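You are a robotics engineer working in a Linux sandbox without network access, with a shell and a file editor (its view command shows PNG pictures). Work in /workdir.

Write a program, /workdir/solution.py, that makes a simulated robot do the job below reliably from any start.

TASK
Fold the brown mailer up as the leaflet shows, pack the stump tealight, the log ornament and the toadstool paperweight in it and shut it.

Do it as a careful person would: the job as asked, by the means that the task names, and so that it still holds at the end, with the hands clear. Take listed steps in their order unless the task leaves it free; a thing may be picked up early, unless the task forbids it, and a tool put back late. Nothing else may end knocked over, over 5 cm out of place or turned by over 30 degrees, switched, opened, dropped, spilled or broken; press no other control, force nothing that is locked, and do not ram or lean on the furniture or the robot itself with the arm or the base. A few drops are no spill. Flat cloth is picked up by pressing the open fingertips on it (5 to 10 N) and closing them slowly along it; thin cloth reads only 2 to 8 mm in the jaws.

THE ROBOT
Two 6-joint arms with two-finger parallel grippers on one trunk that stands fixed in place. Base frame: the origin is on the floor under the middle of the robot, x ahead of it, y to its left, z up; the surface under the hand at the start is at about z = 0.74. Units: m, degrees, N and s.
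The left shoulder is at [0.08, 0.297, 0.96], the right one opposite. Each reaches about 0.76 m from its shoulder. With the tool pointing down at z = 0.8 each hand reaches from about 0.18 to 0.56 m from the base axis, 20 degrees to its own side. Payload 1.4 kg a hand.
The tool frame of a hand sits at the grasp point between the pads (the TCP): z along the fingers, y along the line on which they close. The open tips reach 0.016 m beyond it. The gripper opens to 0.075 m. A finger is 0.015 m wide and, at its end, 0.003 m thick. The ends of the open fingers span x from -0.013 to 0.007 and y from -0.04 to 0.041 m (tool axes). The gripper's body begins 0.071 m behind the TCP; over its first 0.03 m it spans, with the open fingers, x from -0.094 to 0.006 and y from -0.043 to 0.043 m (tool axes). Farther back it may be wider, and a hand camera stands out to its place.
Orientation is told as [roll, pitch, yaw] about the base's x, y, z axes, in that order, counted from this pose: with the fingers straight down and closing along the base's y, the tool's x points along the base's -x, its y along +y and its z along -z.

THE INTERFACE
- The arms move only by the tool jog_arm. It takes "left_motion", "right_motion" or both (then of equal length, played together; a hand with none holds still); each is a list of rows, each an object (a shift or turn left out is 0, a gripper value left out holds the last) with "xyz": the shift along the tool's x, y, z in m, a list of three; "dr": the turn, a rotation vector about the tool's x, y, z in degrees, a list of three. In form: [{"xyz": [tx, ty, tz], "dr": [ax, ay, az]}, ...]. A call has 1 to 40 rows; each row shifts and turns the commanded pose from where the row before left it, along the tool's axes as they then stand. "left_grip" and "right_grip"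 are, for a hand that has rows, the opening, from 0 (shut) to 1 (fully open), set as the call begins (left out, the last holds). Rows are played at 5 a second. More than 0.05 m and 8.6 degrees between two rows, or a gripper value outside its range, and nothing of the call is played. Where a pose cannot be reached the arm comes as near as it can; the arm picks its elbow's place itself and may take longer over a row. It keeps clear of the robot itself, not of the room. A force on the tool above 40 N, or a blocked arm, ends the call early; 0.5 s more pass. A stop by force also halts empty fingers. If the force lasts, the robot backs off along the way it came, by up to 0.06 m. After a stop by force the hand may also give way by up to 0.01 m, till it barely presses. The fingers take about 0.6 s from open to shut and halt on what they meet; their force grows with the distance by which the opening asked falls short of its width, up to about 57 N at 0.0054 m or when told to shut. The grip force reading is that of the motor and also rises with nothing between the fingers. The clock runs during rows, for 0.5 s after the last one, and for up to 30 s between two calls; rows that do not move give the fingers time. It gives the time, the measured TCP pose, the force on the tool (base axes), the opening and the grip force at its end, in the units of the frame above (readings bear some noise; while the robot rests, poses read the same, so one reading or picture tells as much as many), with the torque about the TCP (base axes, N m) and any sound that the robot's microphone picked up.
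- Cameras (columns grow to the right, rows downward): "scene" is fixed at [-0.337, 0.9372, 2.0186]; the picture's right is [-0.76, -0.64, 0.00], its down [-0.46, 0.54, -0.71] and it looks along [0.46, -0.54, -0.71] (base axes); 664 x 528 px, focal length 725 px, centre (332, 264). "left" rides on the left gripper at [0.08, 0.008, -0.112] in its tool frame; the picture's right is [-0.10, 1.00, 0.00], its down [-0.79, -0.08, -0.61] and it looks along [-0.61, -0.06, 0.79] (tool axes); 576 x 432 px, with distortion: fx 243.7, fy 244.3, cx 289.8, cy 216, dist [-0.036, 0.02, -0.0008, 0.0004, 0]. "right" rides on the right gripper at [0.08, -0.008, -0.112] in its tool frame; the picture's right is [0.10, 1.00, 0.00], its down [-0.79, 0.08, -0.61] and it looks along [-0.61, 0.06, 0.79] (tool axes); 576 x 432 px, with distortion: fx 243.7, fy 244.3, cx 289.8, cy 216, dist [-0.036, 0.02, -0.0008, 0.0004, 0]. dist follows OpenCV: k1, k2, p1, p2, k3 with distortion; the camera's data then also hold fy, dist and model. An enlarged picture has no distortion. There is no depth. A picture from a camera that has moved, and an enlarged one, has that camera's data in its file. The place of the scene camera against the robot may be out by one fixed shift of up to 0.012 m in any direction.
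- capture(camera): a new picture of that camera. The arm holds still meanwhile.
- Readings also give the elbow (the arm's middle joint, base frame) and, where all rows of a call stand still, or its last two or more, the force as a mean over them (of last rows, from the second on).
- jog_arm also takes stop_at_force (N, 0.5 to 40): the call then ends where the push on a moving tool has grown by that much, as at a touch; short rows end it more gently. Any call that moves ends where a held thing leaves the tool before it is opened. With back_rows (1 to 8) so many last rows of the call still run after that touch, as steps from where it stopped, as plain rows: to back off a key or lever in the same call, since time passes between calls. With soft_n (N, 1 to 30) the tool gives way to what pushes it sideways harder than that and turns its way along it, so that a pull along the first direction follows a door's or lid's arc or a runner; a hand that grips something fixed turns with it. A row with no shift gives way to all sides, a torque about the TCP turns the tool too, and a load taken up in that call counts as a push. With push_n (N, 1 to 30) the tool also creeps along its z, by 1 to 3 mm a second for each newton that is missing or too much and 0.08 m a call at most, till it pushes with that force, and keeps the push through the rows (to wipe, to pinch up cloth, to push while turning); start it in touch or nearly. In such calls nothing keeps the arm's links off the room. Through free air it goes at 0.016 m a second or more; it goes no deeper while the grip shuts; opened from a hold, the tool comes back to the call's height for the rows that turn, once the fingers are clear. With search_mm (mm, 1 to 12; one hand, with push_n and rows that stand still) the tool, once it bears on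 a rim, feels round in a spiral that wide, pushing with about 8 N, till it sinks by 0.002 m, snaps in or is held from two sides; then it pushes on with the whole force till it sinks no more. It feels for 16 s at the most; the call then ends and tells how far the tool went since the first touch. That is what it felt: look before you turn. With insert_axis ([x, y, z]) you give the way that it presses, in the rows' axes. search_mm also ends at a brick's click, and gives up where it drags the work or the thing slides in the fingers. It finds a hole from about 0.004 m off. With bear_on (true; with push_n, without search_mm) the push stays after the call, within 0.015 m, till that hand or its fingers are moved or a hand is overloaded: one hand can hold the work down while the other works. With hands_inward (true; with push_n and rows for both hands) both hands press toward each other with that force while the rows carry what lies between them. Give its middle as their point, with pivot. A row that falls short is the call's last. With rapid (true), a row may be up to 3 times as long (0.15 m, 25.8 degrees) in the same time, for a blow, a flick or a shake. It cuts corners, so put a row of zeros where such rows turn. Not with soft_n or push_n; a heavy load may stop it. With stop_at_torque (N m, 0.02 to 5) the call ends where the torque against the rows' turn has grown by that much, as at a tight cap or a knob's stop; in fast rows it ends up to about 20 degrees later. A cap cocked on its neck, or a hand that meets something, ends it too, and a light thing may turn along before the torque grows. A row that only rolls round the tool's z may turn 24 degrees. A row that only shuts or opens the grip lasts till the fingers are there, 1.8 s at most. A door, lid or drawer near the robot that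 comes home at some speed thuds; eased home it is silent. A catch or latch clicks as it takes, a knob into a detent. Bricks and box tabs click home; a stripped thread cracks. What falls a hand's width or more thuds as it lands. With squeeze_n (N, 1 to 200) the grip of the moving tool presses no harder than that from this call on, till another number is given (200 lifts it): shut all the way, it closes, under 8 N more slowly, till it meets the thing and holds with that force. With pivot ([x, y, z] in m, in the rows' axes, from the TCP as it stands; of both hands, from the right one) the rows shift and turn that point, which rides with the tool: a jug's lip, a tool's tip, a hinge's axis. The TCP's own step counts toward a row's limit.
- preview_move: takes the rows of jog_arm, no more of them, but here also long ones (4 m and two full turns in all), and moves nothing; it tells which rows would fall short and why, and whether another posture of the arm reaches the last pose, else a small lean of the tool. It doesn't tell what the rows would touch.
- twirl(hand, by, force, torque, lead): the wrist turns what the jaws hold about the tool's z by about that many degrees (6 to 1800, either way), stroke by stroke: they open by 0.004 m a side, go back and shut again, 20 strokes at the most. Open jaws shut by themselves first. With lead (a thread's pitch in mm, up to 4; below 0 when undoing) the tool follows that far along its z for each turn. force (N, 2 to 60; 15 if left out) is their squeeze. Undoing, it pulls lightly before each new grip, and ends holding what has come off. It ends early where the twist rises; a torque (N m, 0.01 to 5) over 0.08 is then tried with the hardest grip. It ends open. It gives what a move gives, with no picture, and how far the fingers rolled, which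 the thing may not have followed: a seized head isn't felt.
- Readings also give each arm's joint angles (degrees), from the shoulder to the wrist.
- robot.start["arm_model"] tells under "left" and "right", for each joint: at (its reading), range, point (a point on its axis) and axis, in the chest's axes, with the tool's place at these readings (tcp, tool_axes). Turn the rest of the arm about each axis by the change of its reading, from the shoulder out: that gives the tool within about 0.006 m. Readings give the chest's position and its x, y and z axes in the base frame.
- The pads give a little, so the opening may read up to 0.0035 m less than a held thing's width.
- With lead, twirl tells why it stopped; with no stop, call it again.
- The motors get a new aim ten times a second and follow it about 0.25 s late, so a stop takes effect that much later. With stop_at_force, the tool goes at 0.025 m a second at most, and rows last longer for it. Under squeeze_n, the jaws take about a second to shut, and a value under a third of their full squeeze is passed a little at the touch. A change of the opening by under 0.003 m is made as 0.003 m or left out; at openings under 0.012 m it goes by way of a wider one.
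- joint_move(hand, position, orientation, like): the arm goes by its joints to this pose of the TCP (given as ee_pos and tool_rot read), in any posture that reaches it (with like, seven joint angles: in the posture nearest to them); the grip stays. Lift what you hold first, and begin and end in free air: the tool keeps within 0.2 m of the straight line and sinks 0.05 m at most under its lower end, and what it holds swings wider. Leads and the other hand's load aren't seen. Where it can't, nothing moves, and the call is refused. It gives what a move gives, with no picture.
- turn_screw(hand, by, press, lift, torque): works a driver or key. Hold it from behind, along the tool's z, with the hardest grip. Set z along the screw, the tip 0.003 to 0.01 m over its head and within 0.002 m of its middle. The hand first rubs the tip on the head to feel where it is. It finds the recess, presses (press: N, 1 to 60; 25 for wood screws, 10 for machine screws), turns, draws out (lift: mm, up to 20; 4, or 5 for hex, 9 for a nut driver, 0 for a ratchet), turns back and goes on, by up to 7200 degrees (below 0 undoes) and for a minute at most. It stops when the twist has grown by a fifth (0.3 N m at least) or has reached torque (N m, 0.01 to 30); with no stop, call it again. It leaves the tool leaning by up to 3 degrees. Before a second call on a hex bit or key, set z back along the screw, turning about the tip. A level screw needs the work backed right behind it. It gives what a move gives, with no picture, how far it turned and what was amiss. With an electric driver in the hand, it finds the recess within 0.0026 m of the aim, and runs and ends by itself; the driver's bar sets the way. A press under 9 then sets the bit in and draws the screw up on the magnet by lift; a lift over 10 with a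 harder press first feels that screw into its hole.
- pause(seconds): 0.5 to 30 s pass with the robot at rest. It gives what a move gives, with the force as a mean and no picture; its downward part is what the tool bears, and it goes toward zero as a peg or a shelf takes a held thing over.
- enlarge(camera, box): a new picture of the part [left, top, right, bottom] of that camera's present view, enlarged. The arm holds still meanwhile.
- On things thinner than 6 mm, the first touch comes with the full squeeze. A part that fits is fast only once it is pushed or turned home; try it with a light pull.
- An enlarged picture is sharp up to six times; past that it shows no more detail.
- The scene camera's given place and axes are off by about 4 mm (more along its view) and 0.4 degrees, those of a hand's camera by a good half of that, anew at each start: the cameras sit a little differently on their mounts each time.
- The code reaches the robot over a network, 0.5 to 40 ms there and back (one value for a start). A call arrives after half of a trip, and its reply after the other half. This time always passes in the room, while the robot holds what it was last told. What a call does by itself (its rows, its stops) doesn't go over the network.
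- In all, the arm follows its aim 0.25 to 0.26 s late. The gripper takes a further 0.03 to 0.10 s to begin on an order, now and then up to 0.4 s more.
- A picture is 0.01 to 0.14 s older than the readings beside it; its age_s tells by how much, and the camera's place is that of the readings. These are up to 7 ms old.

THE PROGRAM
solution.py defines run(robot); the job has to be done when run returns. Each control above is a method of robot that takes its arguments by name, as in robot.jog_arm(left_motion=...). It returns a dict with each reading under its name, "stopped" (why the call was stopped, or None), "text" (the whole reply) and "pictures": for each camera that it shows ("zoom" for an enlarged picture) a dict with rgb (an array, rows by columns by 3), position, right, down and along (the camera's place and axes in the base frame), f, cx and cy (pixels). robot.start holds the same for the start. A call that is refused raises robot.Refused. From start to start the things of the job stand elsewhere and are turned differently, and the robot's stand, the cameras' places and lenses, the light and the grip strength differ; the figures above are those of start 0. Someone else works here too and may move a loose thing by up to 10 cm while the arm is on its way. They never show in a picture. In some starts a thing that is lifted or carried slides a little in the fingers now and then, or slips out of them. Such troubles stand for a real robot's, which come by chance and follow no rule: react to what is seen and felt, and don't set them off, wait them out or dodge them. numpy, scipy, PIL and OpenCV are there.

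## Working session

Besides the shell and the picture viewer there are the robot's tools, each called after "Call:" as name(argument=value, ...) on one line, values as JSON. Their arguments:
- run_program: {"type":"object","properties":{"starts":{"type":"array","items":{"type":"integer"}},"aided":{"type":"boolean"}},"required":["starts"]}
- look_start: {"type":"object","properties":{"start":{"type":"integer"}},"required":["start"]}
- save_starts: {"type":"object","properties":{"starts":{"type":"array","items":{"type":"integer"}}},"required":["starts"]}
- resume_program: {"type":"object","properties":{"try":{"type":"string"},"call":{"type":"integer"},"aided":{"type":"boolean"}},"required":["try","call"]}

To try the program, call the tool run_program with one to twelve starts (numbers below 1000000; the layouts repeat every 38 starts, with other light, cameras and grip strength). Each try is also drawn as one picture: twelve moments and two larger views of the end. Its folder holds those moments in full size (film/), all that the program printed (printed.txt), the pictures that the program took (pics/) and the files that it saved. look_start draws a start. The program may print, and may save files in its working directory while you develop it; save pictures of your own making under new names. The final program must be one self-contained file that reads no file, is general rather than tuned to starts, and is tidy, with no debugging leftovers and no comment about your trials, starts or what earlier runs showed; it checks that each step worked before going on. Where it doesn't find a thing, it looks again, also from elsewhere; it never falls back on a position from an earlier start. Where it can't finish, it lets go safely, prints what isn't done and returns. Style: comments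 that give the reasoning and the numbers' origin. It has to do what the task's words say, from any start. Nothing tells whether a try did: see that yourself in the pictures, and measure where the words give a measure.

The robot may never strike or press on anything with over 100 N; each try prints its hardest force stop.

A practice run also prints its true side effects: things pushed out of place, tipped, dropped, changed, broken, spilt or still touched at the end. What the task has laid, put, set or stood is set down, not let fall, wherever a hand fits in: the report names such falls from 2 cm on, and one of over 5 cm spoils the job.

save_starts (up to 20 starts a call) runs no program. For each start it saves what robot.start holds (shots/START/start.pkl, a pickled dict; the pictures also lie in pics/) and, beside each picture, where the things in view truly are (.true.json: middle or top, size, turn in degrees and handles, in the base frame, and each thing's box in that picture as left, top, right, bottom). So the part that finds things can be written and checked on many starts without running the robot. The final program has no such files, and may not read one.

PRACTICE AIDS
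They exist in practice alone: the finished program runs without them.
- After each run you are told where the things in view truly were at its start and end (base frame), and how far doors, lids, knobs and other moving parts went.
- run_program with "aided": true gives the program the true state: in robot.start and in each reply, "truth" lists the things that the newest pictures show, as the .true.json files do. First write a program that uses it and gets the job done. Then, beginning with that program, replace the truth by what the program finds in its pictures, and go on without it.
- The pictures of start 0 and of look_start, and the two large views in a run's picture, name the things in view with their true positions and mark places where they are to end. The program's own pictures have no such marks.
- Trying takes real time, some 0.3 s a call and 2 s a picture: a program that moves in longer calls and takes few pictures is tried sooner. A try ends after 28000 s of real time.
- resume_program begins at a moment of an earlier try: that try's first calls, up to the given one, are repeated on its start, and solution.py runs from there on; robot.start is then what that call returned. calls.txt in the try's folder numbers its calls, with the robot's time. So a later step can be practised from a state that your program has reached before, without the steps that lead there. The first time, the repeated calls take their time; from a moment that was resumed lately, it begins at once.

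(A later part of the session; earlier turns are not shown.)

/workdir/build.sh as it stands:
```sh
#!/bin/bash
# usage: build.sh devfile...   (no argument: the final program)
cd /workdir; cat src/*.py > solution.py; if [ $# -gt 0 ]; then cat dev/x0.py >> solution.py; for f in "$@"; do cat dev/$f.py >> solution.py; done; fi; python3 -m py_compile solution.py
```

```bash
cd /workdir && cat src/e_watch.py src/f_porter.py
```

```text
# --------------------------------------------------------------------- looking

# Hand poses as (x, y to the hand's own side, height, inward yaw, lean, inward roll).
# Round the blank, in attitudes like those of the work, to measure the arms' errors:
CALIBRATION = ((-40, 160, 130, 45, 0, 0), (30, 160, 70, 95, 0, -20), (-20, 140, 60, 80, 25, 15),
               (-50, 140, 70, 30, 25, -25), (-40, 90, 70, -15, 10, 25), (10, 130, 60, 5, -5, -5))
# High over the table's sides. Between them, these show it all to the hands' cameras and the scene camera:
LOOKOUTS = ((300, 400, 210, 20, 0, 0), (380, 340, 240, -25, 20, 0), (420, 270, 240, 25, 35, 0), (330, 290, 230, 70, 10, 0))


class Watcher(Rig):
    """The robot with what it has seen of the table, the mailer and the three things."""

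    def __init__(self, robot):
        super().__init__(robot)
        self.hues, self.things = {}, {}
        self.lost, self.packed = set(SHAPES), set()
        self.table = self.rear = None

    @property
    def mailer(self):
        return self.belief.x[self.belief.at['mailer']].copy()

    def angle(self, crease):
        return self.belief.x[self.belief.index(crease)]

    def expect(self, angles, spread=6):
        """Tell the belief how a move should have left these creases."""
        for crease, angle in angles.items():
            self.belief.reset(self.belief.index(crease), angle, spread)

    def go_to(self, hands, x, y, z, yaw, lean, roll, origin=(0, 0)):
        self.move({hand: [(np.r_[origin, TABLE] + (x, y * SIDE[hand], z), attitude(-yaw * SIDE[hand], lean, -roll * SIDE[hand]))]
                   for hand in hands}, grip={hand: 0 for hand in hands})

    def sight(self, view):
        return Sight(self.belief, view, self.hues[view.name], self.table)

    def blank_places(self):
        """Places where the flat blank seems to lie. The arms hide other parts of it from the scene camera
        at each lookout, so those pictures are pooled; if that fails, the hands' cameras look."""
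        scenes = []
        for lookout in LOOKOUTS:
            self.go_to(HANDS, *lookout)
            scenes.append(self.look('scene'))
            share, place = find_blank(self.belief, scenes)
            if share > .4 or lookout is LOOKOUTS[-1]:
                yield place
        for lookout in LOOKOUTS:
            self.go_to(HANDS, *lookout)
            yield max(find_blank(self.belief, [self.look(hand)]) for hand in HANDS)[1]

    def calibrate(self):
        """Find the blank and measure the arms' errors on it."""
        for x, y, yaw in self.blank_places():
            belief = self.belief
            belief.reset(belief.at['mailer'], (x, y, wrap(yaw + 90) - 90), [12, 12, 2])
            self.observe(self.look('scene'))
            close = self.look('scene', self.scene_box(self.place((0, 70, 0)), 230))
            self.observe(close)
            hues = {'scene': [card_hue(belief, close)], 'left': [], 'right': []}
            origin = self.place((0, 50, 0))[:2].clip((390, -40), (420, 50))
            for pose in CALIBRATION:
                self.go_to(HANDS, *pose, origin)
                for hand in HANDS:
                    view = self.look(hand)
                    if self.observe(view) >= .45:
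                        hues[hand].append(card_hue(belief, view))
            if all(len(hues[hand]) >= 4 for hand in HANDS):
                self.hues = {camera: np.median(values) for camera, values in hues.items()}
                return
            self.belief = Belief()
        raise Failed('find the flat mailer')

    def explore(self):
        """Map the table and find the three things."""
        views = []
        for lookout in LOOKOUTS[::-1]:
            self.go_to(HANDS, *lookout)
            views += [self.look(camera) for camera in ('scene', *HANDS)]
        self.table, self.rear = map_table([self.sight(view) for view in views], self.mailer)
        self.note_things(views)
        for name in SHAPES:
            if name not in self.things and not self.search(name):
                raise Failed('find the ' + name)

    def note_things(self, views):
        """Take each thing's place from the view that shows it best. A scrap of card may look like one,
        so a new place counts only once the old one was seen empty. Returns the names of those seen."""
        sights = [self.sight(view) for view in views]
        for name, place in self.things.items():
            core = laid((SHAPES[name] + 10 * UP) / 2, place)
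            if min(sight.samples(core).mean() for sight in sights) < -.7:
                self.lost.add(name)
        outlines, best = card_outlines(self.mailer, self.belief.angles()), {}
        for sight in sights:
            for name, (quality, place) in find_things(sight, outlines).items():
                if name not in self.packed and quality > best.get(name, (0,))[0]:
                    if name in self.lost or np.linalg.norm(place[:2] - self.things[name][:2]) < 25:
                        best[name] = quality, place
        self.things.update({name: place for name, (_, place) in best.items()})
        self.lost -= set(best)
        return list(best)

    def note_packed(self, name):
        del self.things[name]
        self.packed.add(name)

    def search(self, name):
        """Look for a thing all over the table. False if it is nowhere."""
        for lookout in LOOKOUTS:
            self.go_to(HANDS, *lookout)
            if name in self.note_things([self.look(camera) for camera in ('scene', *HANDS)]):
                return True
        return False

    def measure(self, *doubtful, hands=HANDS):
        """Update the mailer's place and creases from the scene camera and these hands' cameras. The
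        doubtful creases may stand anyhow; those in a tuple have turned alike. Returns the views and
        the share of the mailer, as it is now believed to be, where they show card."""
        belief = self.belief
        views = [self.look('scene', self.scene_box(self.place((0, 40, 40)), 260))] + [self.look(hand) for hand in hands]
        sights = [self.sight(view) for view in views]
        areas = [sight.scale(self.place((0, 0, 0))) ** 2 for sight in sights]
        terms, where = np.eye(len(belief.x)), belief.at['mailer']
        slides = terms[where] * [[1], [1], [.5]]
        groups = [[belief.index(crease) for crease in np.atleast_1d(group)] for group in doubtful]

        def cover(x):       # in mm2, less a toll on each crease that stands otherwise than expected
            outlines = card_outlines(x[where], belief.angles(x))
            toll = np.minimum(20 * abs(x - belief.x)[belief.at['creases']], 500).sum()
            return sum(sight.cover(outlines) * area for sight, area in zip(sights, areas)) - toll

        def fit(place):
            x = belief.x.copy()
            x[where] = place
            x = climb(cover, x, slides)
            for group in groups:
                least = -36 if 'ear' in CREASES[group[0] - belief.at['creases'].start] else 0
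                x = max([x] + [np.where(terms[group].any(0), angle, x) for angle in range(least, 109, 9)], key=cover)
            return climb(cover, x, np.r_[slides, [terms[group].sum(0) for group in groups] or slides[:0]])

        x = fit(self.mailer)
        if on_card(sights, card_points(x[where], belief.angles(x))) < .93:
            x = max([x] + [fit(place) for place in likely_places(sights, self.mailer, belief.angles())], key=cover)
        belief.reset(where, x[where], [4, 4, 1.5])
        for crease, angle in belief.angles().items():
            if abs(angle) > 3:          # a crease that was bent has some 20 degrees of play
                belief.loosen(belief.index(crease), 1.5)
        for group in groups:
            belief.reset(group, x[group], 6)
        for view in views:
            self.observe(view, need=.3)
        return views, on_card(sights, card_points(self.mailer, belief.angles()))


# ------------------------------------------------------------- carrying things

OTHER = {'left': 'right', 'right': 'left'}
GRIP = np.array([-3., 0., 10.])         # the middle of the pads' ends, in the tool frame
WIDTH = {LOG: 21, STUMP: 47, TOADSTOOL: 45}
OPENING = {LOG: 45, STUMP: 75, TOADSTOOL: 72}


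def low_pose(spot, R, opening):
    """The hand round a thing at spot (x, y), its lowest corner just clear of the table."""
    drop = -((block(-7, 5, -opening / 2, opening / 2, TIP[2], TIP[2]) - GRIP) @ R[2]).min()
    return np.r_[spot[:2], TABLE + 1 + drop] - R @ GRIP, R


# The things lie in a row along the box, the log across it in the middle. These are their places toward
# the stump's end; they leave 6 mm between the things and 13 mm to the wings.
ROW = {STUMP: 42, LOG: -2, TOADSTOOL: -43}
PACKING_LEAN = 32                       # keeps the fingers' fins and the wrist off the standing lid


class Porter(Watcher):

    def __init__(self, robot):
        super().__init__(robot)
        self.hand_for = {}
        self.taken = None

    def share_out(self):
        """Each thing goes to the hand on its side."""
        self.hand_for = {name: 'left' if place[1] > 0 else 'right' for name, place in self.things.items()}

    def inside_table(self, spot):
        return cv2.pointPolygonTest(self.table[:, :2].astype(np.float32), (float(spot[0]), float(spot[1])), True)

    def rear_at(self, y):
        return np.interp(y, GRID[0, :, 1], self.rear)

    def obstacles(self, handled):
        """Points on all that a hand must keep off: standing card, the other things, the leaflet, which
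        leans back by over 30 degrees, and whatever stands beside the table."""
        card = card_points(self.mailer, self.belief.angles())
        heights = range(0, 270, 20)
        foot = np.c_[self.rear, GRID[0, :, 1], np.full(len(self.rear), TABLE)][::3]
        sides = self.table[abs(self.table[:, 1]) > 480]
        return cKDTree(np.concatenate(
            [card[card[:, 2] > TABLE + 10]] + [laid(SHAPES[name], place) for name, place in self.things.items() if name != handled]
            + [foot + (.55 * z, 0, z) for z in heights] + [sides + z * UP for z in heights[3:9]]))

    @staticmethod
    def room(hand, poses, points, obstacles=None):
        """The least of what these poses leave to the joints' limits, the chest and the obstacles, less
        a reserve of 5 degrees, 30 mm and 10 mm, and 10 at the most."""
        least = 10
        for p, R in poses:
            least = min(least, joint_margin(hand, p, R) - 5, off_chest(points @ R.T + p) - 30)
            if obstacles is not None and least > -5:
                # The fifth joint's motor, 31 mm in radius, stands out by 100 mm along its axis.
                motor = p + R @ WRIST + np.outer((50, 100), joints(hand, p, R)[2][4])
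                least = min(least, obstacles.query(points @ R.T + p, distance_upper_bound=20)[0].min() - 10,
                            obstacles.query(motor)[0].min() - 41)
        return least

    def packing(self, name, place, obstacles=None):
        """The best grip from which the thing at place can go to its slot as it is held: (room, tool axes)."""
        hand, points, options = self.hand_for[name], hand_points(OPENING[name]), []
        for way in (place[2], place[2] + 180) if name == LOG else range(0, 360, 15):
            pose = low_pose(place, attitude(way, PACKING_LEAN), OPENING[name])
            room = self.room(hand, (pose, lifted(pose, 70)), points, obstacles)
            options.append((room - abs(wrap(way)) / 60, room, pose[1]))
        return max(options, key=lambda option: option[0])[1:]

    def parking(self, name, zone):
        """A grip and the nearest spot outside the zone from where the thing can be packed: (tool axes, spot, turn)."""
        hand, place, opening = self.hand_for[name], self.things[name], OPENING[name]
        points, obstacles, grips = hand_points(opening), self.obstacles(name), []
        for way in (place[2], place[2] + 180) if name == LOG else range(0, 360, 20):
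            for lean in (15, 0, 30, -15, 45):
                for roll in (0, -8, 8, -16, 16, -24, 24) if name == LOG else (0,):
                    pose = low_pose(place, attitude(way, lean, roll), opening)
                    room = self.room(hand, (pose, lifted(pose, 70)), points, obstacles)
                    grips.append((room - abs(lean - 15) / 12 - abs(roll) / 3 - abs(wrap(way)) / 90, room, pose))
        grips.sort(key=lambda grip: -grip[0])
        spots = np.array([(x, y * SIDE[hand]) for x in range(280, 560, 20) for y in range(180, 500, 20)], float)
        others = np.array([other[:2] for key, other in self.things.items() if key != name])
        spots = spots[(zone.query(spots)[0] > 68) & (cKDTree(others).query(spots)[0] > 95)]
        spots = [spot for spot in spots if self.inside_table(spot) > 50 and spot[0] < self.rear_at(spot[1]) - 60]
        # Near is good, and so is the middle of the arm's reach.
        spots.sort(key=lambda spot: np.linalg.norm(spot - place[:2]) + np.linalg.norm(spot - (400, 330 * SIDE[hand])))
        for spot in spots:
            for spin in (0, 30, -30, 60, -60, 90, -90):
                if self.packing(name, np.r_[spot, place[2] + spin])[0] < 8:
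                    continue
                for _, room, pose in grips[:10]:
                    end = low_pose(spot, rz(spin) @ pose[1], opening)
                    way = lifted(blend(pose, end, .5), 30), end, lifted(end, 70)
                    if room > -5 and self.room(hand, way, points, obstacles) > 0:
                        return pose[1], spot, spin
        raise Failed('find room for the ' + name)

    def travel(self, hand, pose, **options):
        """Through free air to a pose over the table, turning the way that the wrist allows."""
        start = lifted(self.goal[hand], max(0, TABLE + 110 - self.goal[hand][0][2]))
        end = lifted(pose, max(0, TABLE + 110 - pose[0][2]))
        middle = blend(start, end, .5)
        if np.linalg.norm(pose[0][:2] - self.goal[OTHER[hand]][0][:2]) < 250:
            self.go_to([OTHER[hand]], *LOOKOUTS[0])
        if joint_margin(hand, *middle) < 5:
            middle = (middle[0] + (380, 300 * SIDE[hand], TABLE + 130)) / 2, attitude(0, 15)
        self.move({hand: [start, middle, end, pose]}, **options)

    def take(self, name, choose_grip):
        """Grip a thing with the tool axes that choose_grip gives for its latest place. It may have been
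        moved, so the hand looks again from right above it. Returns the thing's foot in the tool frame."""
        hand = self.hand_for[name]
        for _ in range(5):
            before = self.things[name]
            self.travel(hand, lifted(low_pose(before, choose_grip(), OPENING[name]), 65), grip={hand: OPENING[name]})
            if name not in self.note_things([self.look(hand)]):
                raise Missed
            if np.linalg.norm(self.things[name][:2] - before[:2]) < 20:
                break
        place = self.things[name]
        R = self.goal[hand][1]
        if name == LOG:
            R = rz(wrap(2 * (place[2] - before[2])) / 2) @ R
        pose = low_pose(place, R, OPENING[name])
        self.steer(hand, lifted(pose, 24), GRIP, (0, 0, 0), 2, reach=8, step=20)
        self.steer(hand, pose, GRIP, (0, 0, 0), 2.5, reach=8, tries=1, step=10)
        self.pinch(hand, 15, WIDTH[name] - 7, WIDTH[name] + 7, rest=7)
        p, R = self.pose(hand)
        foot = R.T @ (np.r_[place[:2], TABLE] - p) * (1, 0, 1)
        self.taken = foot, np.r_[place[:2], TABLE], R
        return foot

    def still_holding(self, name):
        if abs(self.opening(self.hand_for[name]) - WIDTH[name]) > 7:
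            raise Missed

    def set_down(self, name, foot, spot, R, opening):
        """Lower the held thing till its foot is at spot, let go and rise."""
        hand, pose = self.hand_for[name], (spot - R @ foot, R)
        self.steer(hand, lifted(pose, 6), foot, (0, 0, 0), 2, reach=8, step=12)
        self.still_holding(name)
        self.move({hand: [lifted(pose, -1.5)]}, step=4)
        self.move({}, grip={hand: opening}, rest=3)
        self.taken = None
        self.relax(hand)
        self.move({hand: [lifted(pose, 25), lifted(pose, 85)]}, step=25)

    def put_back(self, name):
        """Return a thing that is still in the hand to where it was taken from."""
        taken, self.taken, hand = self.taken, None, self.hand_for[name]
        if taken is not None:
            self.still_holding(name)
            foot, spot, R = taken
            ahead, out, z = self.spot(hand, foot)
            height = max(z, 80 if max(abs(ahead), abs(out)) < 130 else 25)
            self.move({hand: [lifted(self.goal[hand], height - z), (spot + height * UP - R @ foot, R)]}, step=25)
            self.set_down(name, *taken, OPENING[name])

    def park(self, name, zone):
        """Carry a thing out of the zone, just high enough to pass over what is in between."""
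        hand, plan = self.hand_for[name], []

        def choose_grip():
            plan[:] = self.parking(name, zone)
            return plan[0]
        foot = self.take(name, choose_grip)
        (_, spot, spin), start, pose = plan, self.things[name], self.goal[hand]
        others = cKDTree([other[:2] for key, other in self.things.items() if key != name])
        height = 12 if others.query(np.linspace(start[:2], spot, 20))[0].min() > 85 else 30
        R = rz(spin) @ pose[1]
        self.move({hand: [lifted(pose, height)]}, step=12)
        self.move({hand: [(np.r_[spot, TABLE + height] - R @ foot, R)]}, step=30)
        self.set_down(name, foot, np.r_[spot, TABLE], R, OPENING[name])
        self.things[name] = np.r_[spot, start[2] + spin]

    def pack(self, name):
        """Carry a thing past the wing and over the side wall to its place in the row."""
        hand = self.hand_for[name]
        out = ROW[name] * SIDE[hand] * SIDE[self.hand_for[STUMP]]
        # The fingers widen toward the hand, so near an end wall the hand tilts away from it. The
        # thing then lands on one edge, with its middle some 4 mm up.
        roll = -out / 4.7
        foot = self.take(name, lambda: self.packing(name, self.things[name], self.obstacles(name))[1])

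        def carried(ahead, out, z, roll=0):
            return self.at(hand, ahead, out, z, 0, PACKING_LEAN, roll, foot)
        pose, beside = self.goal[hand], carried(-12, 185, 80)
        way = [lifted(pose, 30), blend(lifted(pose, 30), beside, .5), beside]
        if joint_margin(hand, *way[1]) < 5:
            way[1] = way[1][0], beside[1]
        self.move({hand: way[:1]}, step=15)
        self.relax(hand)
        self.move({hand: way[1:]}, step=30)
        self.still_holding(name)
        self.move({hand: [carried(-6, out, 78)]}, step=25)
        self.steer(hand, carried(1, out, 32, roll), foot, (0, 0, 0), 2, reach=8, step=15)
        p, R = carried(1, out, CARD + WIDTH[name] / 2 * sin(abs(roll)), roll)
        self.set_down(name, foot, p + R @ foot, R, WIDTH[name] + 6)
        self.note_packed(name)
        self.look(hand)
        self.move({hand: [carried(-15, out, 100), carried(-25, 180, 120)]})
```

```bash
cd /workdir && sed -n 1,330p src/g_fold.py
```

```text
# --------------------------------------------------------------------- folding

PAD = np.array([0, 12.5, 17.5])         # the inner corner of the outer fingertip, with the fingers 25 mm open
HEEL = np.array([4, 0, 16.5])           # the tips' edge on the camera's side
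BAR = np.array([6, 0, -67.5])           # where the fingers' carrier bridges the gap between them
UPPER_TIP = np.array([0, -6, 17])       # the inner fingertip, with the fingers 12 mm open
TCP = np.zeros(3)
TABLE_FRICTION = .45                    # under card
END = {'left': '-', 'right': '+'}       # the box's end on each hand's side while the lid is at the far side


def toward(angle):
    return np.array([cos(angle), sin(angle)])


def upright(angle):
    """(ahead, up) along a panel that has turned by angle from upright toward the robot."""
    return np.array([-sin(angle), cos(angle)])


class Folder(Porter):
    """The moves of the folding. Each begins and ends with the hands clear of the card.

    A crease springs back to about half of the largest angle that it has been bent to, so every
    one that has to stand by itself is bent nearly flat first."""

    def __init__(self, robot):
        super().__init__(robot)
        self.lid_hand = self.front_hand = self.clamped = None

    def sideways(self):
        return abs(wrap(self.mailer[2] + 90)) > 45

    def over_lid(self, hand):
        """The way in over the standing lid while that is on the hand's side. Only a leaning hand gets this high."""
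        return [self.at(hand, 0, 190, 245, 0, 25, 35), self.at(hand, 20, -25, 245, 0, 35, 20), self.at(hand, 10, -30, 170, -10, 25, 0)]

    def raised(self, hand):
        """The hand's pose lifted so far that it clears the walls and the flaps."""
        return lifted(self.goal[hand], max(0, TABLE + 125 - self.goal[hand][0][2]))

    def stand_by(self):
        """Up, then aside, with the cameras on the mailer."""
        origin = np.r_[self.mailer[:2].clip((370, -60), (470, 60)), TABLE]
        paths = {}
        for hand in HANDS:
            paths[hand] = [self.raised(hand)]
            if hand == self.lid_hand and self.sideways() and self.angle('back') > 45 and self.spot(hand)[1] < 60:
                paths[hand] = self.over_lid(hand)[::-1]
            R = attitude(-45 * SIDE[hand], 25, -15 * SIDE[hand])
            paths[hand].append((origin + (-30, 220 * SIDE[hand], 200) - R @ TIP, R))
        self.move(paths)

    def withdraw(self):
        """After a move that went wrong: let go and get clear. The hand that moved last goes first,
        while the other one still holds the mailer; fingers that may lie under a flap draw back."""
        for hand in sorted(HANDS, key=lambda hand: hand not in self.last_moved):
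            self.settle(hand)
            p, R = self.goal[hand]
            with suppress(Missed):
                self.move({}, grip={hand: min(75, self.opening(hand) + 16)}, rest=3)
            with suppress(Missed):
                self.move({hand: [(p - 60 * abs(R[2, 1]) * R[:, 2], R)]}, step=15)
            with suppress(Missed):
                self.move({hand: [self.raised(hand)]}, step=20)

    # ----------------------------------------------------------- moving the card

    def route(self, target):
        """Places (x, y, yaw) from where the mailer is to target, 20 mm or 6 degrees apart, clear of the leaflet."""
        start = self.mailer
        count = int(max(np.linalg.norm(target[:2] - start[:2]) / 20, abs(target[2] - start[2]) / 6)) + 1
        route = np.linspace(start, target, count + 1)
        for place in route[1:-1]:
            points = card_points(place, self.belief.angles())
            place[0] -= max(0, (points[:, 0] + 20 - self.rear_at(points[:, 1])).max())
        return route

    @staticmethod
    def dragging(hand, point, force=np.zeros(3)):
        # Close in, the hand leans back to keep its camera off the chest; far out, it leans ahead for reach.
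        R = attitude(0, np.interp(point[0], (250, 360, 450, 560), (-20, 15, 15, 35)), -25 * SIDE[hand])
        return pressing(hand, (point - R @ TIP, R), TIP, force)

    def drag_paths(self, route, reserve):
        """For each hand the path of a spot on the card, such that both can follow the route farthest."""
        spots = np.array([(u, v, CARD) for u in (-60, 0, 60) for v in (-70, 0, 85, 165, 228)]
                         + [(s * u, v, CARD) for s in (1, -1) for u, v in ((122, 0), (165, 0), (100, 75), (100, -75))], float)
        paths, points = np.stack([laid(spots, place) for place in route], 1), hand_points(0)

        def room(hand, spot):
            pose = self.dragging(hand, spot)
            return min(self.room(hand, (pose, lifted(pose, 50)), points), self.inside_table(spot) - 25)
        rooms = {hand: np.array([[room(hand, spot) for spot in path] for path in paths]) for hand in HANDS}
        best = (0, None)
        for i, left in enumerate(paths):
            for j, right in enumerate(paths):
                # 75 mm sideways between the tips let the wrists clear each other.
                slack = np.min([rooms['left'][i], rooms['right'][j], (left[:, 1] - right[:, 1] - 75) / 4], 0)
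                count = np.argmin(np.r_[slack > reserve, False])
                apart = np.linalg.norm(spots[i] - spots[j])
                if count > 1 and apart > 160:
                    score = count + slack[:count].min() / 20 + min(apart, 280) / 600
                    if score > best[0]:
                        best = score, {'left': left[:count], 'right': right[:count]}
        if best[1] is None:
            raise Failed('reach the mailer with both hands')
        return best[1]

    def slide_blank(self, target, reserve):
        """Pressed fingertips grip the card better than the table does, so it follows them. The soft arms
        trail by some 20 mm, so they are aimed anew on the way, or the tips would work against each other."""
        route, load = self.route(target)[:9], 5       # a tip creeps over the card by up to 6 mm a step
        paths = self.drag_paths(route, reserve)

        def both(index, heights, load=0):
            return {hand: [self.dragging(hand, path[index] + z * UP, -load * UP) for z in heights] for hand, path in paths.items()}
        self.move(both(0, (80, 14)), grip={hand: 0 for hand in HANDS})
        self.move(both(0, (2,)), step=6)
        self.move(both(0, (2,), load), step=8)
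        last = len(paths['left']) - 1
        for stage in np.array_split(np.arange(1, last + 1), (last + 2) // 3) + [[last]]:
            self.move({hand: [self.dragging(hand, path[k], load * (TABLE_FRICTION * unit(path[k] - path[k - 1]) - UP)) for k in stage]
                       for hand, path in paths.items()}, step=15)
            for hand, path in paths.items():
                p, R = self.pose(hand)
                self.trim[hand] = (self.trim[hand] + (path[stage[-1]] - p - R @ TIP) * (.8, .8, 0)).clip(-25, 25)
        self.relax(*HANDS)
        self.move(both(-1, (2,), load / 2))
        self.move(both(-1, (8, 90)))
        self.belief.reset(self.belief.at['mailer'], route[last], [15, 15, 8])

    def shift_box(self, target):
        """Take the standing front wall between the fingers and move the box by it."""
        hand = self.lid_hand if self.sideways() else 'left' if target[1] + self.mailer[1] > 0 else 'right'
        route, points = self.route(target), hand_points(40)

        def pose(u, lean, place, v=-54, z=30):
            R = rz(place[2]) @ attitude(90 - 90 * SIDE[hand], lean)
            return laid(np.array([u * SIDE[hand], v, z]), place) - R @ TIP, R
        grip = max((partial(pose, u, lean) for lean in (15, 25, 35) for u in (30, 0, -30)),
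                   key=lambda grip: min(5, self.room(hand, [grip(place, z=z) for place in route for z in (30, 80)], points)))
        above = -54 - 50 * cos(self.angle('front'))
        way = self.over_lid(hand) if self.sideways() else [grip(route[0], above, 130)]
        self.go_to([OTHER[hand]], *LOOKOUTS[0])
        self.move({hand: way + [grip(route[0], above, 80)]}, grip={hand: 40})
        self.move({hand: [grip(route[0], above), grip(route[0])]}, step=15)
        self.pinch(hand, 30, 1, 5)
        self.move({hand: [grip(place, z=36) for place in route] + [grip(target)]}, step=25, swing=6)
        self.move({}, grip={hand: 30}, rest=2)
        self.belief.reset(self.belief.at['mailer'], target, [8, 8, 3])
        self.move({hand: [grip(target, z=100)]})

    # ---------------------------------------------------- the front and back walls

    def on_arc(self, hand, ahead, crease, angle, radius, roll, tip=TIP, gap=0, along=0, across=0):
        """A pose at a panel that stands at angle on a crease, which runs ahead at out = crease. The tip
        is radius from the crease and gap under the panel; it pushes along the panel and across it."""
        out, z = (crease, CARD / 2) + radius * toward(angle) + gap * toward(angle - 90)
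        return self.at(hand, ahead, out, z, 0, 0, roll, tip, (0, *(across * toward(angle + 90) - along * toward(angle))))

    def catch_edge(self, hand, ahead, edge, push):
        """Press a pad against the cut edge of card that lies flat. No finger gets under it, but the
        pad's friction takes it up."""
        def pad(out, z, inward=0, down=0):
            return self.at(hand, ahead, out, z, 0, 0, 20, PAD, (0, -inward, -down))
        self.move({hand: [pad(edge + 15, 100), pad(edge + 20, 50), pad(edge + 7, 12)]}, grip={hand: 25})
        self.move({hand: [pad(edge + 7, 1, 0, 2)]}, step=5)
        self.move({hand: [pad(edge, 1, *force) for force in ((3, 4), (6, 4), (push, 3), (push, 1))]}, step=8)

    def start_walls(self, attempt):
        """Bend the back and the front crease enough for a finger to get under the lid and the front wall.

        The front wall is too short to be raised by its edge against its crease. So the base is tipped
        up with it, about the back crease, until the fingers can take the wall by its faces."""
        holder, hand, lane, push = self.lid_hand, self.front_hand, -28, 11.5 + 1.5 * attempt      # beside the thumb notch

        def anchor(out, z, force=None):
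            return self.at(holder, lane, out, z, 90, 30, force=force)

        def by_edge(angle, radius=165, roll=20, along=0, across=0):
            return self.on_arc(hand, lane, -54, angle, radius, roll, PAD, 0, along, across)

        def by_faces(crease, angle, radius):
            return self.on_arc(hand, lane, crease, angle, radius, 62, TCP)
        self.move({holder: [anchor(72, 90), anchor(72, 14)]}, grip={holder: 60})
        self.move({holder: [anchor(72, 3), anchor(72, 5, (0, -5, -22))]}, step=7, swing=3)
        self.measure(('base', 'back'), hands=[hand])
        if self.angle('base') < 8:
            self.catch_edge(hand, lane, 112, push)
            self.move({hand: [by_edge(a, along=push, across=min(1.5, a / 6)) for a in (1, 4, 10, 20, 32, 45, 56)]}, step=45)
            self.move({hand: [by_edge(45, along=5), by_edge(35, along=3), by_edge(27), by_edge(27, 190, 30)]}, step=20)
            self.expect({'base': 12, 'back': 12, 'front': 5})
            self.measure(('base', 'back'), hands=[hand])
            if self.angle('base') < 7:
                raise Missed
        tilt = self.angle('base') + self.angle('front') * 45 / 153
        self.move({hand: [by_faces(-54, tilt, 205)]}, grip={hand: 40})
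        self.move({hand: [by_faces(-54, tilt, 153)]}, step=20)
        self.pinch(hand, 30, 1, 5)
        self.move({holder: [anchor(72, 12), anchor(97, 90)]})
        self.move({hand: [self.at(hand, lane, *((54, CARD / 2) + 45 * toward(a)), 0, 0, 90 - a, TCP, (0, 0, -4))
                          for a in (30, 40, 52)]}, step=10)
        self.move({hand: [by_faces(54, 28, 45)]}, step=10)
        self.move({}, grip={hand: 25}, rest=2)
        self.move({hand: [by_faces(54, 28, 95)]})
        self.expect({'front': 21, 'base': self.angle('back') / 2})

    def overbend(self, hand, lane, radius, roll, far_enough):
        """Press a wall on, nearly down to the base, and let it come back. From 135 degrees on its ears
        bear on the side flaps and bend back, which is why the force has to grow."""
        for force in (7, 10, 13, 15, 17, 19, 21, 23):
            self.move({hand: [self.on_arc(hand, lane, 54, min(117 + 3.3 * force, 168), radius, roll, gap=3, across=force)]}, step=10)
            _, out, z = self.spot(hand)
            if np.degrees(np.arctan2(z - CARD / 2, out - 54)) > far_enough:
                break
        self.move({hand: [self.on_arc(hand, lane, 54, a, 45, 45, gap=3) for a in (145, 125, 105, 85, 70)]}, step=15)

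    def back_wall(self, _):
        """Scoop up the lid by its far end, then slide down it to the back wall."""
        holder, hand = self.front_hand, self.lid_hand

        def hold(out, z, roll=54, force=None):
            return self.at(holder, 0, out, z, 0, 0, roll, force=force)
        self.move({holder: [hold(120, 90, 45), hold(32, 70), hold(32, 18)]}, grip={holder: 0})
        self.move({holder: [hold(32, 3), hold(32, 5, force=(0, -1, -22))]}, step=7, swing=3)
        self.move({hand: [self.at(hand, 0, out, z, 0, 0, 45) for out, z in ((310, 110), (295, 25), (250, 12))]}, grip={hand: 0})
        spiral = ((15, 195), (30, 195), (45, 195), (60, 195), (75, 190), (85, 150), (90, 100), (92, 45))
        self.move({hand: [self.on_arc(hand, 0, 54, a, r, 45, gap=3, across=150 / r) for a, r in spiral]}, step=25)
        self.move({hand: [self.on_arc(hand, 0, 54, a, 42, 45, gap=3, across=4.5) for a in (105, 125)]}, step=12)
        self.overbend(hand, 0, 46, 35, 155.5)
        self.move({hand: [self.at(hand, 0, 140, 60, 0, 0, 45), self.at(hand, 0, 200, 100, 0, 0, 45)]}, step=25)
        self.expect({'back': 84, 'back ear+': -25, 'back ear-': -25})
        self.expect({'base': 0}, .2)
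        self.move({holder: [hold(30, 12, 50), hold(100, 60, 48)]})

    def front_wall(self, _):
        holder, hand, lane = self.lid_hand, self.front_hand, 60      # the hands pass each other

        def hold(out, z, force=None):
            return self.at(holder, -10, out, z, -25, 22, 0, force=force)
        self.move({holder: self.over_lid(holder) + [hold(-25, 35), hold(24, 18)],
                   hand: [self.at(hand, lane, 150, 60, 0, 0, 48)]}, grip={holder: 0, hand: 0})
        self.move({holder: [hold(24, 3), hold(24, 5, (0, -1, -22))]}, step=7, swing=3)
        self.move({hand: [self.at(hand, lane, 125, 10, 0, 0, 48), self.at(hand, lane, 99, 7, 0, 0, 48)]}, step=20)
        arc = ((15, 42), (30, 44), (45, 48), (60, 52), (75, 54), (90, 54), (110, 52), (125, 50))
        self.move({hand: [self.on_arc(hand, lane, 54, a, r, 55, gap=3, across=4.5) for a, r in arc]}, step=12)
        self.overbend(hand, lane, 48, 52, 149)
        self.move({hand: [self.at(hand, lane, 140, 80, 0, 0, 40), self.at(hand, 0, 230, 140, 0, 10, 30)]}, step=25)
        self.expect({'front': 82, 'front ear+': -17, 'front ear-': -17})
        self.move({holder: [hold(22, 20), hold(-15, 80)]})

    # --------------------------------------------------- the ears and the side walls

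    @contextmanager
    def base_held(self, hand):
        """Press the shut fingertips on the base, between the walls."""
        def hold(z, force=None):
            return self.at(hand, -8, 40, z, 0, 30, 12, force=force)
        self.move({hand: [self.at(hand, -15, 150, 150, 5, 25, 12), hold(110), hold(18)]}, grip={hand: 0})
        self.move({hand: [hold(4), hold(6, (0, 0, -22))]}, step=12, swing=3)
        yield
        self.move({hand: [hold(10)]}, step=20)
        self.move({hand: [self.at(hand, -12, 42, 100, 0, 30, 12), self.at(hand, -25, 170, 135, 0, 25, 15)]})

    def ear(self, hand, wall):
        """Sweep an ear round until it nearly lies on its wall."""
        crease, sign = wall + ' ear' + END[hand], 1 if wall == 'back' else -1
        # Yaw, lean and roll along the sweep that keep the fins off the walls.
        attitudes = {'back': ((0, 0, 0, 0, 0), (5, 5, 25, 40, 45), (45, 50, 45, 38, 33)),
                     'front': ((0, 0, -25, -30, -35), (5, 5, 0, -10, -15), (45, 50, 48, 45, 42))}[wall]

        def pose(angle, force=0, radius=40, above=0, lean=0, gap=6):
            # The push also brings the wall more upright for a while.
            stand = min(90, self.angle(wall) + np.interp(angle, (0, 20, 70, 110), (0, 12, 8, 0)))

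            def off_wall(out, up, inward):
                return np.array([sign * (up * cos(stand) - inward * sin(stand)), out, up * sin(stand) + inward * cos(stand)])
            push = off_wall(-sin(angle), 0, cos(angle))
            spot = (sign * 54, 89.8, CARD / 2 + above) + off_wall(radius * cos(angle), 17, radius * sin(angle)) - gap * push
            turned = [np.interp(angle, (0, 45, 90, 130, 165), values) for values in attitudes]
            return self.at(hand, *spot, *np.add(turned, (0, lean, 0)), force=force * push)
        start, gap = min(self.angle(crease), 0), 20 if wall == 'back' else 38
        self.move({hand: [pose(start, 0, 75, 70, 20 * (sign > 0), gap), pose(start, 0, 60, 25, 0, gap), pose(start, 0, 42, 10, 0, gap)]},
                  grip={hand: 0})
        self.move({hand: [pose(angle, 2.5) for angle in (start, 5, 20, 40, 60, 80)]}, step=12)
        # The back wall gives way by more than the front one, as its lid pulls it outward.
        self.move({hand: [pose(angle, 2.5) for angle in (100, 120, 140, 155, 165)] + [pose(172, 4)] * (sign > 0)}, step=12)
        self.move({hand: [pose(angle) for angle in (140, 110, 80, 60)] + [pose(60, 0, 60, 60, 10, 25)]}, step=15)
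        self.expect({crease: 86, wall: self.angle(wall) - 8})

    def ears(self, hand, _):
        with self.base_held(OTHER[hand]):
            for wall in ('back', 'front'):          # the other way round, the hand would open the front ear again
                if self.angle(wall + ' ear' + END[hand]) < EAR_IN:
                    self.ear(hand, wall)

    def on_side(self, hand, outer, inner, roll, tip=TIP, force=0, gap=3, radius=40):
        """A pose under the inner wall, with the outer wall at its angle and the inner wall turned on by inner."""
        out, z = ((93.3, CARD / 2) + 59 * toward(outer) + 6.7 * toward(outer + .6 * inner)
                  + radius * toward(outer + inner) - gap * toward(outer + inner + 90))
        return self.at(hand, 0, out, z, 0, min(30, outer / 2.5), roll, tip, (0, *(force * toward(outer + inner + 90))))

    def side_angles(self, hand):
        """The outer wall's angle, and by how much the inner wall is turned on from it."""
        return self.angle('outer' + END[hand]), self.angle('top' + END[hand]) + self.angle('inner' + END[hand])

    def raise_side(self, hand, attempt):
        """Bend the inner wall up by its edge, get under it and bring the outer wall upright against the ears."""
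        end, push = END[hand], 11 + attempt

        def pad(out, z, roll=20, inward=0):
            return self.at(hand, 0, out, z, 0, 0, roll, PAD, (0, -inward, 0))
        with self.base_held(OTHER[hand]):
            if sum(self.side_angles(hand)) < 15:
                self.catch_edge(hand, 0, 216.5, push)
                arc = ((2, 1), (8, 1), (20, 1), (35, .9), (48, .7), (60, .55), (70, .45))
                self.move({hand: [pad(154 + 61 * cos(a), CARD / 2 + 60 * sin(a), 20, share * push) for a, share in arc]}, step=20)
                self.move({hand: [pad(195, 50), pad(225, 55), pad(250, 85, 30)]}, step=20)
                self.expect({'top' + end: 5, 'inner' + end: 23}, 3)
                self.measure('inner' + end, hands=[hand])
            if sum(self.side_angles(hand)) >= 15:
                self.move({hand: [self.at(hand, 0, out, z, 0, 0, 50) for out, z in ((255, 70), (245, 20), (200, 10))]},
                          grip={hand: 0}, step=20)
                arc = ((0, 25, 38), (4, 45, 27), (15, 55, 25), (30, 55, 25), (45, 55, 25), (60, 55, 25), (75, 52, 25), (92, 48, 25))
                self.move({hand: [self.on_side(hand, outer, inner, 50, force=1.5, radius=radius) for outer, inner, radius in arc]}, step=15)
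                self.move({hand: [self.on_side(hand, outer, 25, 50, radius=30) for outer in (80, 60, 45, 35)]
                           + [self.at(hand, 0, 220, 70, 0, 15, 55), self.at(hand, -20, 225, 140, 0, 15, 30)]}, step=25)
```

```bash
cd /workdir && sed -n 330,560p src/g_fold.py
```

```text
                           + [self.at(hand, 0, 220, 70, 0, 15, 55), self.at(hand, -20, 225, 140, 0, 15, 30)]}, step=25)
                self.expect({'outer' + end: 38})

    @contextmanager
    def front_clamped(self, hand):
        """Grip the front wall and press the box down by it. This also keeps that wall upright."""
        def grip(z, ahead=-54, out=45):
            return self.at(hand, ahead, out, z, 90, 35, 0)
        above = -54 - 40 * cos(self.angle('front'))
        self.move({hand: [self.at(hand, above, 150, 125, 70, 25, 0), grip(95, above, 60)]}, grip={hand: 40})
        self.move({hand: [grip(27, above), grip(27)]}, step=25)
        self.pinch(hand, 45, 1, 5)
        self.expect({'front': 90}, 2)
        self.clamped = hand, grip(27)
        self.brace(0, 18)
        yield
        self.brace(0, 0)
        self.move({}, grip={hand: 30}, rest=2)
        self.move({hand: [grip(95, out=60), self.at(hand, -50, 170, 140, 70, 20, 0)]})

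    def brace(self, inward, down):
        hand, pose = self.clamped
        self.move({hand: [pressing(hand, pose, TIP, self.bench()[0] @ (0, -SIDE[hand] * inward, -down))]}, step=15, swing=4)

    def straighten_back(self, hand):
        """Draw the back wall upright by its wing. While it leans, its ear's corner stands under the side wall's top."""
        def pose(ahead, out, z=108):
            return self.at(hand, ahead, out, z, 0, 20, 45)
        self.move({hand: [pose(20, 190, 135), pose(130, 175, 115), pose(130, 105)]}, grip={hand: 0})
        self.move({hand: [pose(46, 105)]}, step=15)
        self.move({hand: [pose(85, 105), pose(85, 175, 125), pose(20, 190, 135)]}, step=25)
        self.expect({'back': 87})

    def crease_top(self, hand):
        """Bend the narrow top of the side wall over with a flat finger. Left to itself the next crease
        gives first, and the tabs then never reach their slots."""
        outer, inner = self.side_angles(hand)

        def press(out, z, inward=0, down=0):
            return self.at(hand, 0, out, z, 0, 30, 55, force=(0, -inward, -down))
        self.move({hand: [self.at(hand, 0, 225, 115, 0, 15, 50), self.on_side(hand, outer, inner, 55, gap=25, radius=22),
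                          self.on_side(hand, outer, inner, 55, gap=6, radius=18)]}, grip={hand: 0})
        self.move({hand: [self.on_side(hand, angle, inner + more, 55, force=force, radius=18)
                          for angle, more, force in ((55, 3, 1), (72, 6, 2), (90, 12, 3))]}, step=15)
        for stage in ((77, 76, 4, 4), (73, 68, 5, 9), (70, 60, 4, 15), (70, 57, 3, 22)):
            self.move({hand: [press(*stage)]}, step=15)
        self.move({hand: [press(72, 68), press(100, 85), press(160, 85), self.at(hand, 0, 215, 100, 0, 15, 55)]}, step=25)
        self.expect({'outer' + END[hand]: 50, 'top' + END[hand]: 49, 'inner' + END[hand]: 35})

    def roll_side(self, hand):
        """Take the side wall between the open fingers. The lower one brings the outer wall upright before
        the upper one rolls the inner wall down, which would else catch on the ears."""
        def fork(outer, radius, roll, lean=30, ahead=0, gap=2, force=4):
            out, z = (93.3, CARD / 2) + radius * toward(outer) + gap * toward(outer - 90)
            return self.at(hand, ahead, out, z, 0, lean, roll, (0, 22, 17.5), (0, *(force * toward(outer + 90))))
        self.move({hand: [self.at(hand, 0, 225, 110, 0, 15, 55), fork(22, 95, 62, 22, force=0), fork(45, 48, 62, 25, gap=14, force=0)]},
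                  grip={hand: 44})
        self.move({hand: [fork(60, 46, 60), fork(75, 44, 57), fork(90, 42, 55)]}, step=12)
        self.move({hand: [fork(90, 40, 40), fork(90, 34, 20, 40, 15), fork(90, 27, 0, 52, 32)]}, step=12, swing=6)
        self.expect({'inner' + END[hand]: 45})

    def press_side(self, hand):
        """Squeeze the two walls together, with the ridge free to rise: the tabs then ride over the base to
        their slots. The hand leans so far that the bar behind its fingers can press them in.
        Returns whether they clicked."""
        def astride(z, down=0):
            return self.at(hand, -39, 88, z, 0, 52, -8, BAR, (0, 0, -down))
        clicks = self.clicks
        for z, squeeze in ((69, 35), (75, 57)):
            self.move({hand: [astride(z)]}, step=12)
            self.move({}, grip={hand: 0}, rest=8, squeeze_n=squeeze)
            if self.opening(hand) < 17:     # three layers of card and some air
                break
        else:
            raise Missed
        self.move({hand: [astride(62, 26)]}, step=12)
        self.move({}, grip={hand: 0}, rest=4, squeeze_n=10)     # the inner wall slides down as the grip eases
        for down in range(28, 39, 2):       # the tabs take about 28 N, and the robot stops at 40 N
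            if self.clicks == clicks and np.linalg.norm(self.force(hand)) < 35:
                self.move({hand: [astride(62, down)]}, step=8, rest=3)
        self.move({hand: [astride(63, 4)]}, step=20)
        self.move({}, grip={hand: 30}, rest=2)
        if self.clicks > clicks:
            self.expect({panel + END[hand]: 90 for panel in ('outer', 'top', 'inner', 'front ear', 'back ear')} | {'back': 88}, 2)
        self.move({hand: [astride(68), astride(135), self.at(hand, -40, 190, 140, 30, 20, 10)]}, step=25)
        return self.clicks > clicks

    def on_ridge(self, hand, out, z, force=None):
        return self.at(hand, 0, out, z, 0, 20, 60, UPPER_TIP, force)

    def press_ridge(self, hand):
        """Press on the top of a side wall. That ridge is only 7 mm wide, so the lower finger first feels
        for the wall's outer face, which sets the upper one right."""
        self.move({hand: [self.at(hand, -10, 175, 120, 0, 20, 45), self.on_ridge(hand, 106, 80)]}, grip={hand: 12})
        self.steer(hand, self.on_ridge(hand, 97, 67), UPPER_TIP, (0, 0, 0), 2, step=10)
        self.move({hand: [self.on_ridge(hand, 86, 67), self.on_ridge(hand, 86, 57)]}, step=5)
        self.move({hand: [self.on_ridge(hand, 88, 62, (0, -3, -22))]}, step=7, swing=3)
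        if self.spot(hand, UPPER_TIP)[2] < 52:
            raise Missed

    def leave_ridge(self, hand):
        self.relax(hand)
        self.move({hand: [self.on_ridge(hand, 90, 64), self.on_ridge(hand, 98, 70)]}, step=12)
        self.move({hand: [self.on_ridge(hand, 140, 105), self.at(hand, -10, 175, 130, 0, 20, 40)]})

    def lock_side(self, hand, _):
        with self.front_clamped(OTHER[hand]):
            if self.angle('back') < 82:
                self.straighten_back(hand)
            if self.side_angles(hand)[1] < 55:
                self.crease_top(hand)
            self.roll_side(hand)
            if self.press_side(hand):
                self.press_ridge(hand)      # the tabs click while the wall's top is still 10 degrees short
                self.leave_ridge(hand)

    # -------------------------------------------------------------------- the lid

    def hinge(self):
        """(ahead, z) of the lid's crease."""
        return (54, CARD / 2) + 59 * toward(self.angle('back'))

    def wing(self, hand, _):
        """Sweep a wing round with one finger, then pinch it flat on the lid."""
        lid, finger = self.hinge()[0] + 1, np.array([0, -30.5, 16])

        def sweep(angle, gap=3, radius=36):
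            return self.at(hand, lid - radius * sin(angle) + gap * cos(angle), 82.2 + radius * cos(angle) + gap * sin(angle),
                           102, 90, 68, 0, finger)

        def astride(out):
            return self.at(hand, lid - 2, out, 102, 90, 68, 0)
        with self.front_clamped(OTHER[hand]):
            self.move({hand: [self.at(hand, 20, 210, 125, 80, 50, 0), sweep(0, 22, 90), sweep(0, 22)]}, grip={hand: 58})
            for angle in (15, 48, 75, 105, 128):
                if angle > 90:          # the push has turned inward, and the aim ahead would take the finger off the wing
                    self.trim[hand][0] = 0
                self.steer(hand, sweep(angle), finger, (-3.5 * cos(angle), -3.5 * sin(angle), 0), 5, tries=3, step=14)
            self.relax(hand)
            self.move({hand: [astride(52)]}, step=10)
            self.move({}, grip={hand: 0}, rest=9, squeeze_n=15)
            self.expect({'wing' + END[hand]: 93 if 4.5 < self.opening(hand) < 9 else 45})
            self.move({}, grip={hand: 58}, rest=2)
            self.move({hand: [astride(75), astride(150), self.at(hand, -20, 200, 135, 70, 35, 0)]}, step=20)

    def crease_tuck(self, hand):
        """Grip the tuck flap and bend it to 130 degrees. The wrist turns only so far, so the lid leans back meanwhile."""
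        def grip(lid, tuck, radius=29, out=-20):
            ahead, z = self.hinge() + 105 * upright(lid) + radius * upright(lid + tuck)
            return self.at(hand, ahead, out, z, 90, 40, -(lid + tuck))

        def back(lid):      # what the lid's crease asks for
            return np.array([3.7 * cos(lid), 0, 3.7 * sin(lid)])
        lid, tuck = self.angle('lid'), self.angle('tuck')
        self.move({hand: [self.at(hand, 30, 190, 215, 85, 50, 0), self.at(hand, self.hinge()[0], 90, 225, 90, 45, 0), grip(lid, tuck, 60)]},
                  grip={hand: 45})
        self.move({hand: [grip(lid, tuck)]}, step=15)
        self.pinch(hand, 40, 1, 5)
        self.move({hand: [pressing(hand, grip(lid, tuck), TIP, self.bench()[0] @ back(lid))
                          for lid, tuck in ((-3, 22), (-12, 52), (-25, 85), (-36, 110))]}, step=15)
        self.steer(hand, grip(-47, 131), TIP, back(-47), 4, step=12)
        self.relax(hand)
        self.move({hand: [grip(-33, 100), grip(-18, 72)]}, step=15)
        self.move({}, grip={hand: 30}, rest=2)
        self.expect({'lid': -18, 'tuck': 67})
        self.move({hand: [grip(-18, 70, 72, 10), self.at(hand, 40, 25, 220, 90, 50, -25)]}, step=25)

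    def lower_lid(self, hand):
        """Push the lid over from behind, so that it comes to rest about a third shut."""
        def on_lid(lid, lever, gap=3, moment=0):
            ahead, z = self.hinge() + lever * upright(lid) + gap * upright(lid - 90)
            push = moment / lever * upright(lid + 90)
            return self.at(hand, ahead, 8, z, 90, 48, 0, HEEL, (push[0], 0, push[1]))
        self.move({hand: [self.at(hand, 115, 20, 200, 90, 58, 0), self.at(hand, 118, 12, 135, 90, 50, 0)]}, grip={hand: 0})
        self.move({hand: [on_lid(lid, lever, 4, 300) for lid, lever in ((-20, 75), (-5, 75), (10, 75), (25, 72), (42, 68), (54, 65))]}, step=15)
        self.steer(hand, on_lid(65, 65), HEEL, np.insert(3.4 * upright(155), 1, 0), 3, step=10)
        self.relax(hand)
        self.move({hand: [on_lid(lid, 65) for lid in (55, 40, 25)] + [self.at(hand, 20, 10, 170, 90, 48, 0)]}, step=15)
        self.expect({'lid': 33})

    def tuck_in(self, hand):
        """With one finger on the lid and one on the tuck flap, fold the flap well under, turn the two
        about the lid's crease till the flap is behind the front wall, and press the lid home."""
        def astride(lid, tuck, on_tuck, on_lid, above=0):
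            ridge = self.hinge() + 105 * upright(lid)
            near = ridge + on_tuck * upright(lid + tuck) + 2 * upright(lid + tuck - 90)
            far = ridge - on_lid * upright(lid) + 2.5 * upright(lid - 90)
            (ahead, z), span = (near + far) / 2, far - near
            return self.at(hand, ahead, 8, z + above, 90, 48, -np.degrees(np.arctan2(span[1], span[0])), HEEL), np.linalg.norm(span)

        def press(lid, tilt, force=None, gap=2.5):
            ahead, z = self.hinge() + 50 * upright(lid) + gap * upright(lid - 90)
            return self.at(hand, ahead, 8, z, 90, 48, -tilt, HEEL + (0, 35, 0), force)
        self.move({hand: [astride(self.angle('lid'), 67, 42, 42, above)[0] for above in (35, 4)]}, grip={hand: 72}, step=20)
        for *stage, ahead, down in ((48, 67, 43, 41, -1, 2), (48, 85, 43, 45, 0, 2), (48, 102, 42, 50, 1, 2),
                                    (49, 118, 40, 55, 1, 2), (59, 118, 40, 55, 0, 3), (70, 118, 40, 55, 0, 3)):
            pose, opening = astride(*stage)
            self.steer(hand, pose, HEEL, (ahead, 0, -down), 2.5, reach=15, grip={hand: opening}, step=8)
        self.relax(hand)
        self.move({hand: [press(lid, tilt, (-1, 0, -down)) for lid, tilt, down in ((72, 20, 6), (75, 5, 6), (82, 0, 8), (90, 0, 12))]},
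                  grip={hand: 70}, step=6, swing=6)
        self.expect({'lid': 90, 'tuck': 90}, 3)
        self.move({hand: [press(90, 0, gap=3), press(90, 0, gap=25), self.at(hand, -20, 190, 150, 60, 30, 0)]}, step=15, rest=10)

    def press_lid(self, hand):
        def tip(out, z, down=0):
            return self.at(hand, -25, out, z, 20, 25, 10, force=(0, 0, -down))
        self.move({hand: [tip(130, 135), tip(10, 115), tip(10, 85)]}, grip={hand: 0})
        self.move({hand: [tip(10, 64), tip(10, 62, 8)]}, step=8)
        self.move({hand: [tip(10, 68), tip(10, 100)]}, step=15, rest=5)

    def shut(self, _):
        if self.angle('lid') < 72:      # from there on the tuck flap is behind the front wall
            self.press_ridge('left')    # holds the box where the lid does not come down
            if self.angle('tuck') < 50:
                self.crease_tuck('right')
            if self.angle('lid') < 25:
                self.lower_lid('right')
            self.tuck_in('right')
            self.leave_ridge('left')
        self.press_lid('right')
```

```bash
cd /workdir && ./build.sh none && cp -r src src_059
```

```text
(no output)
```

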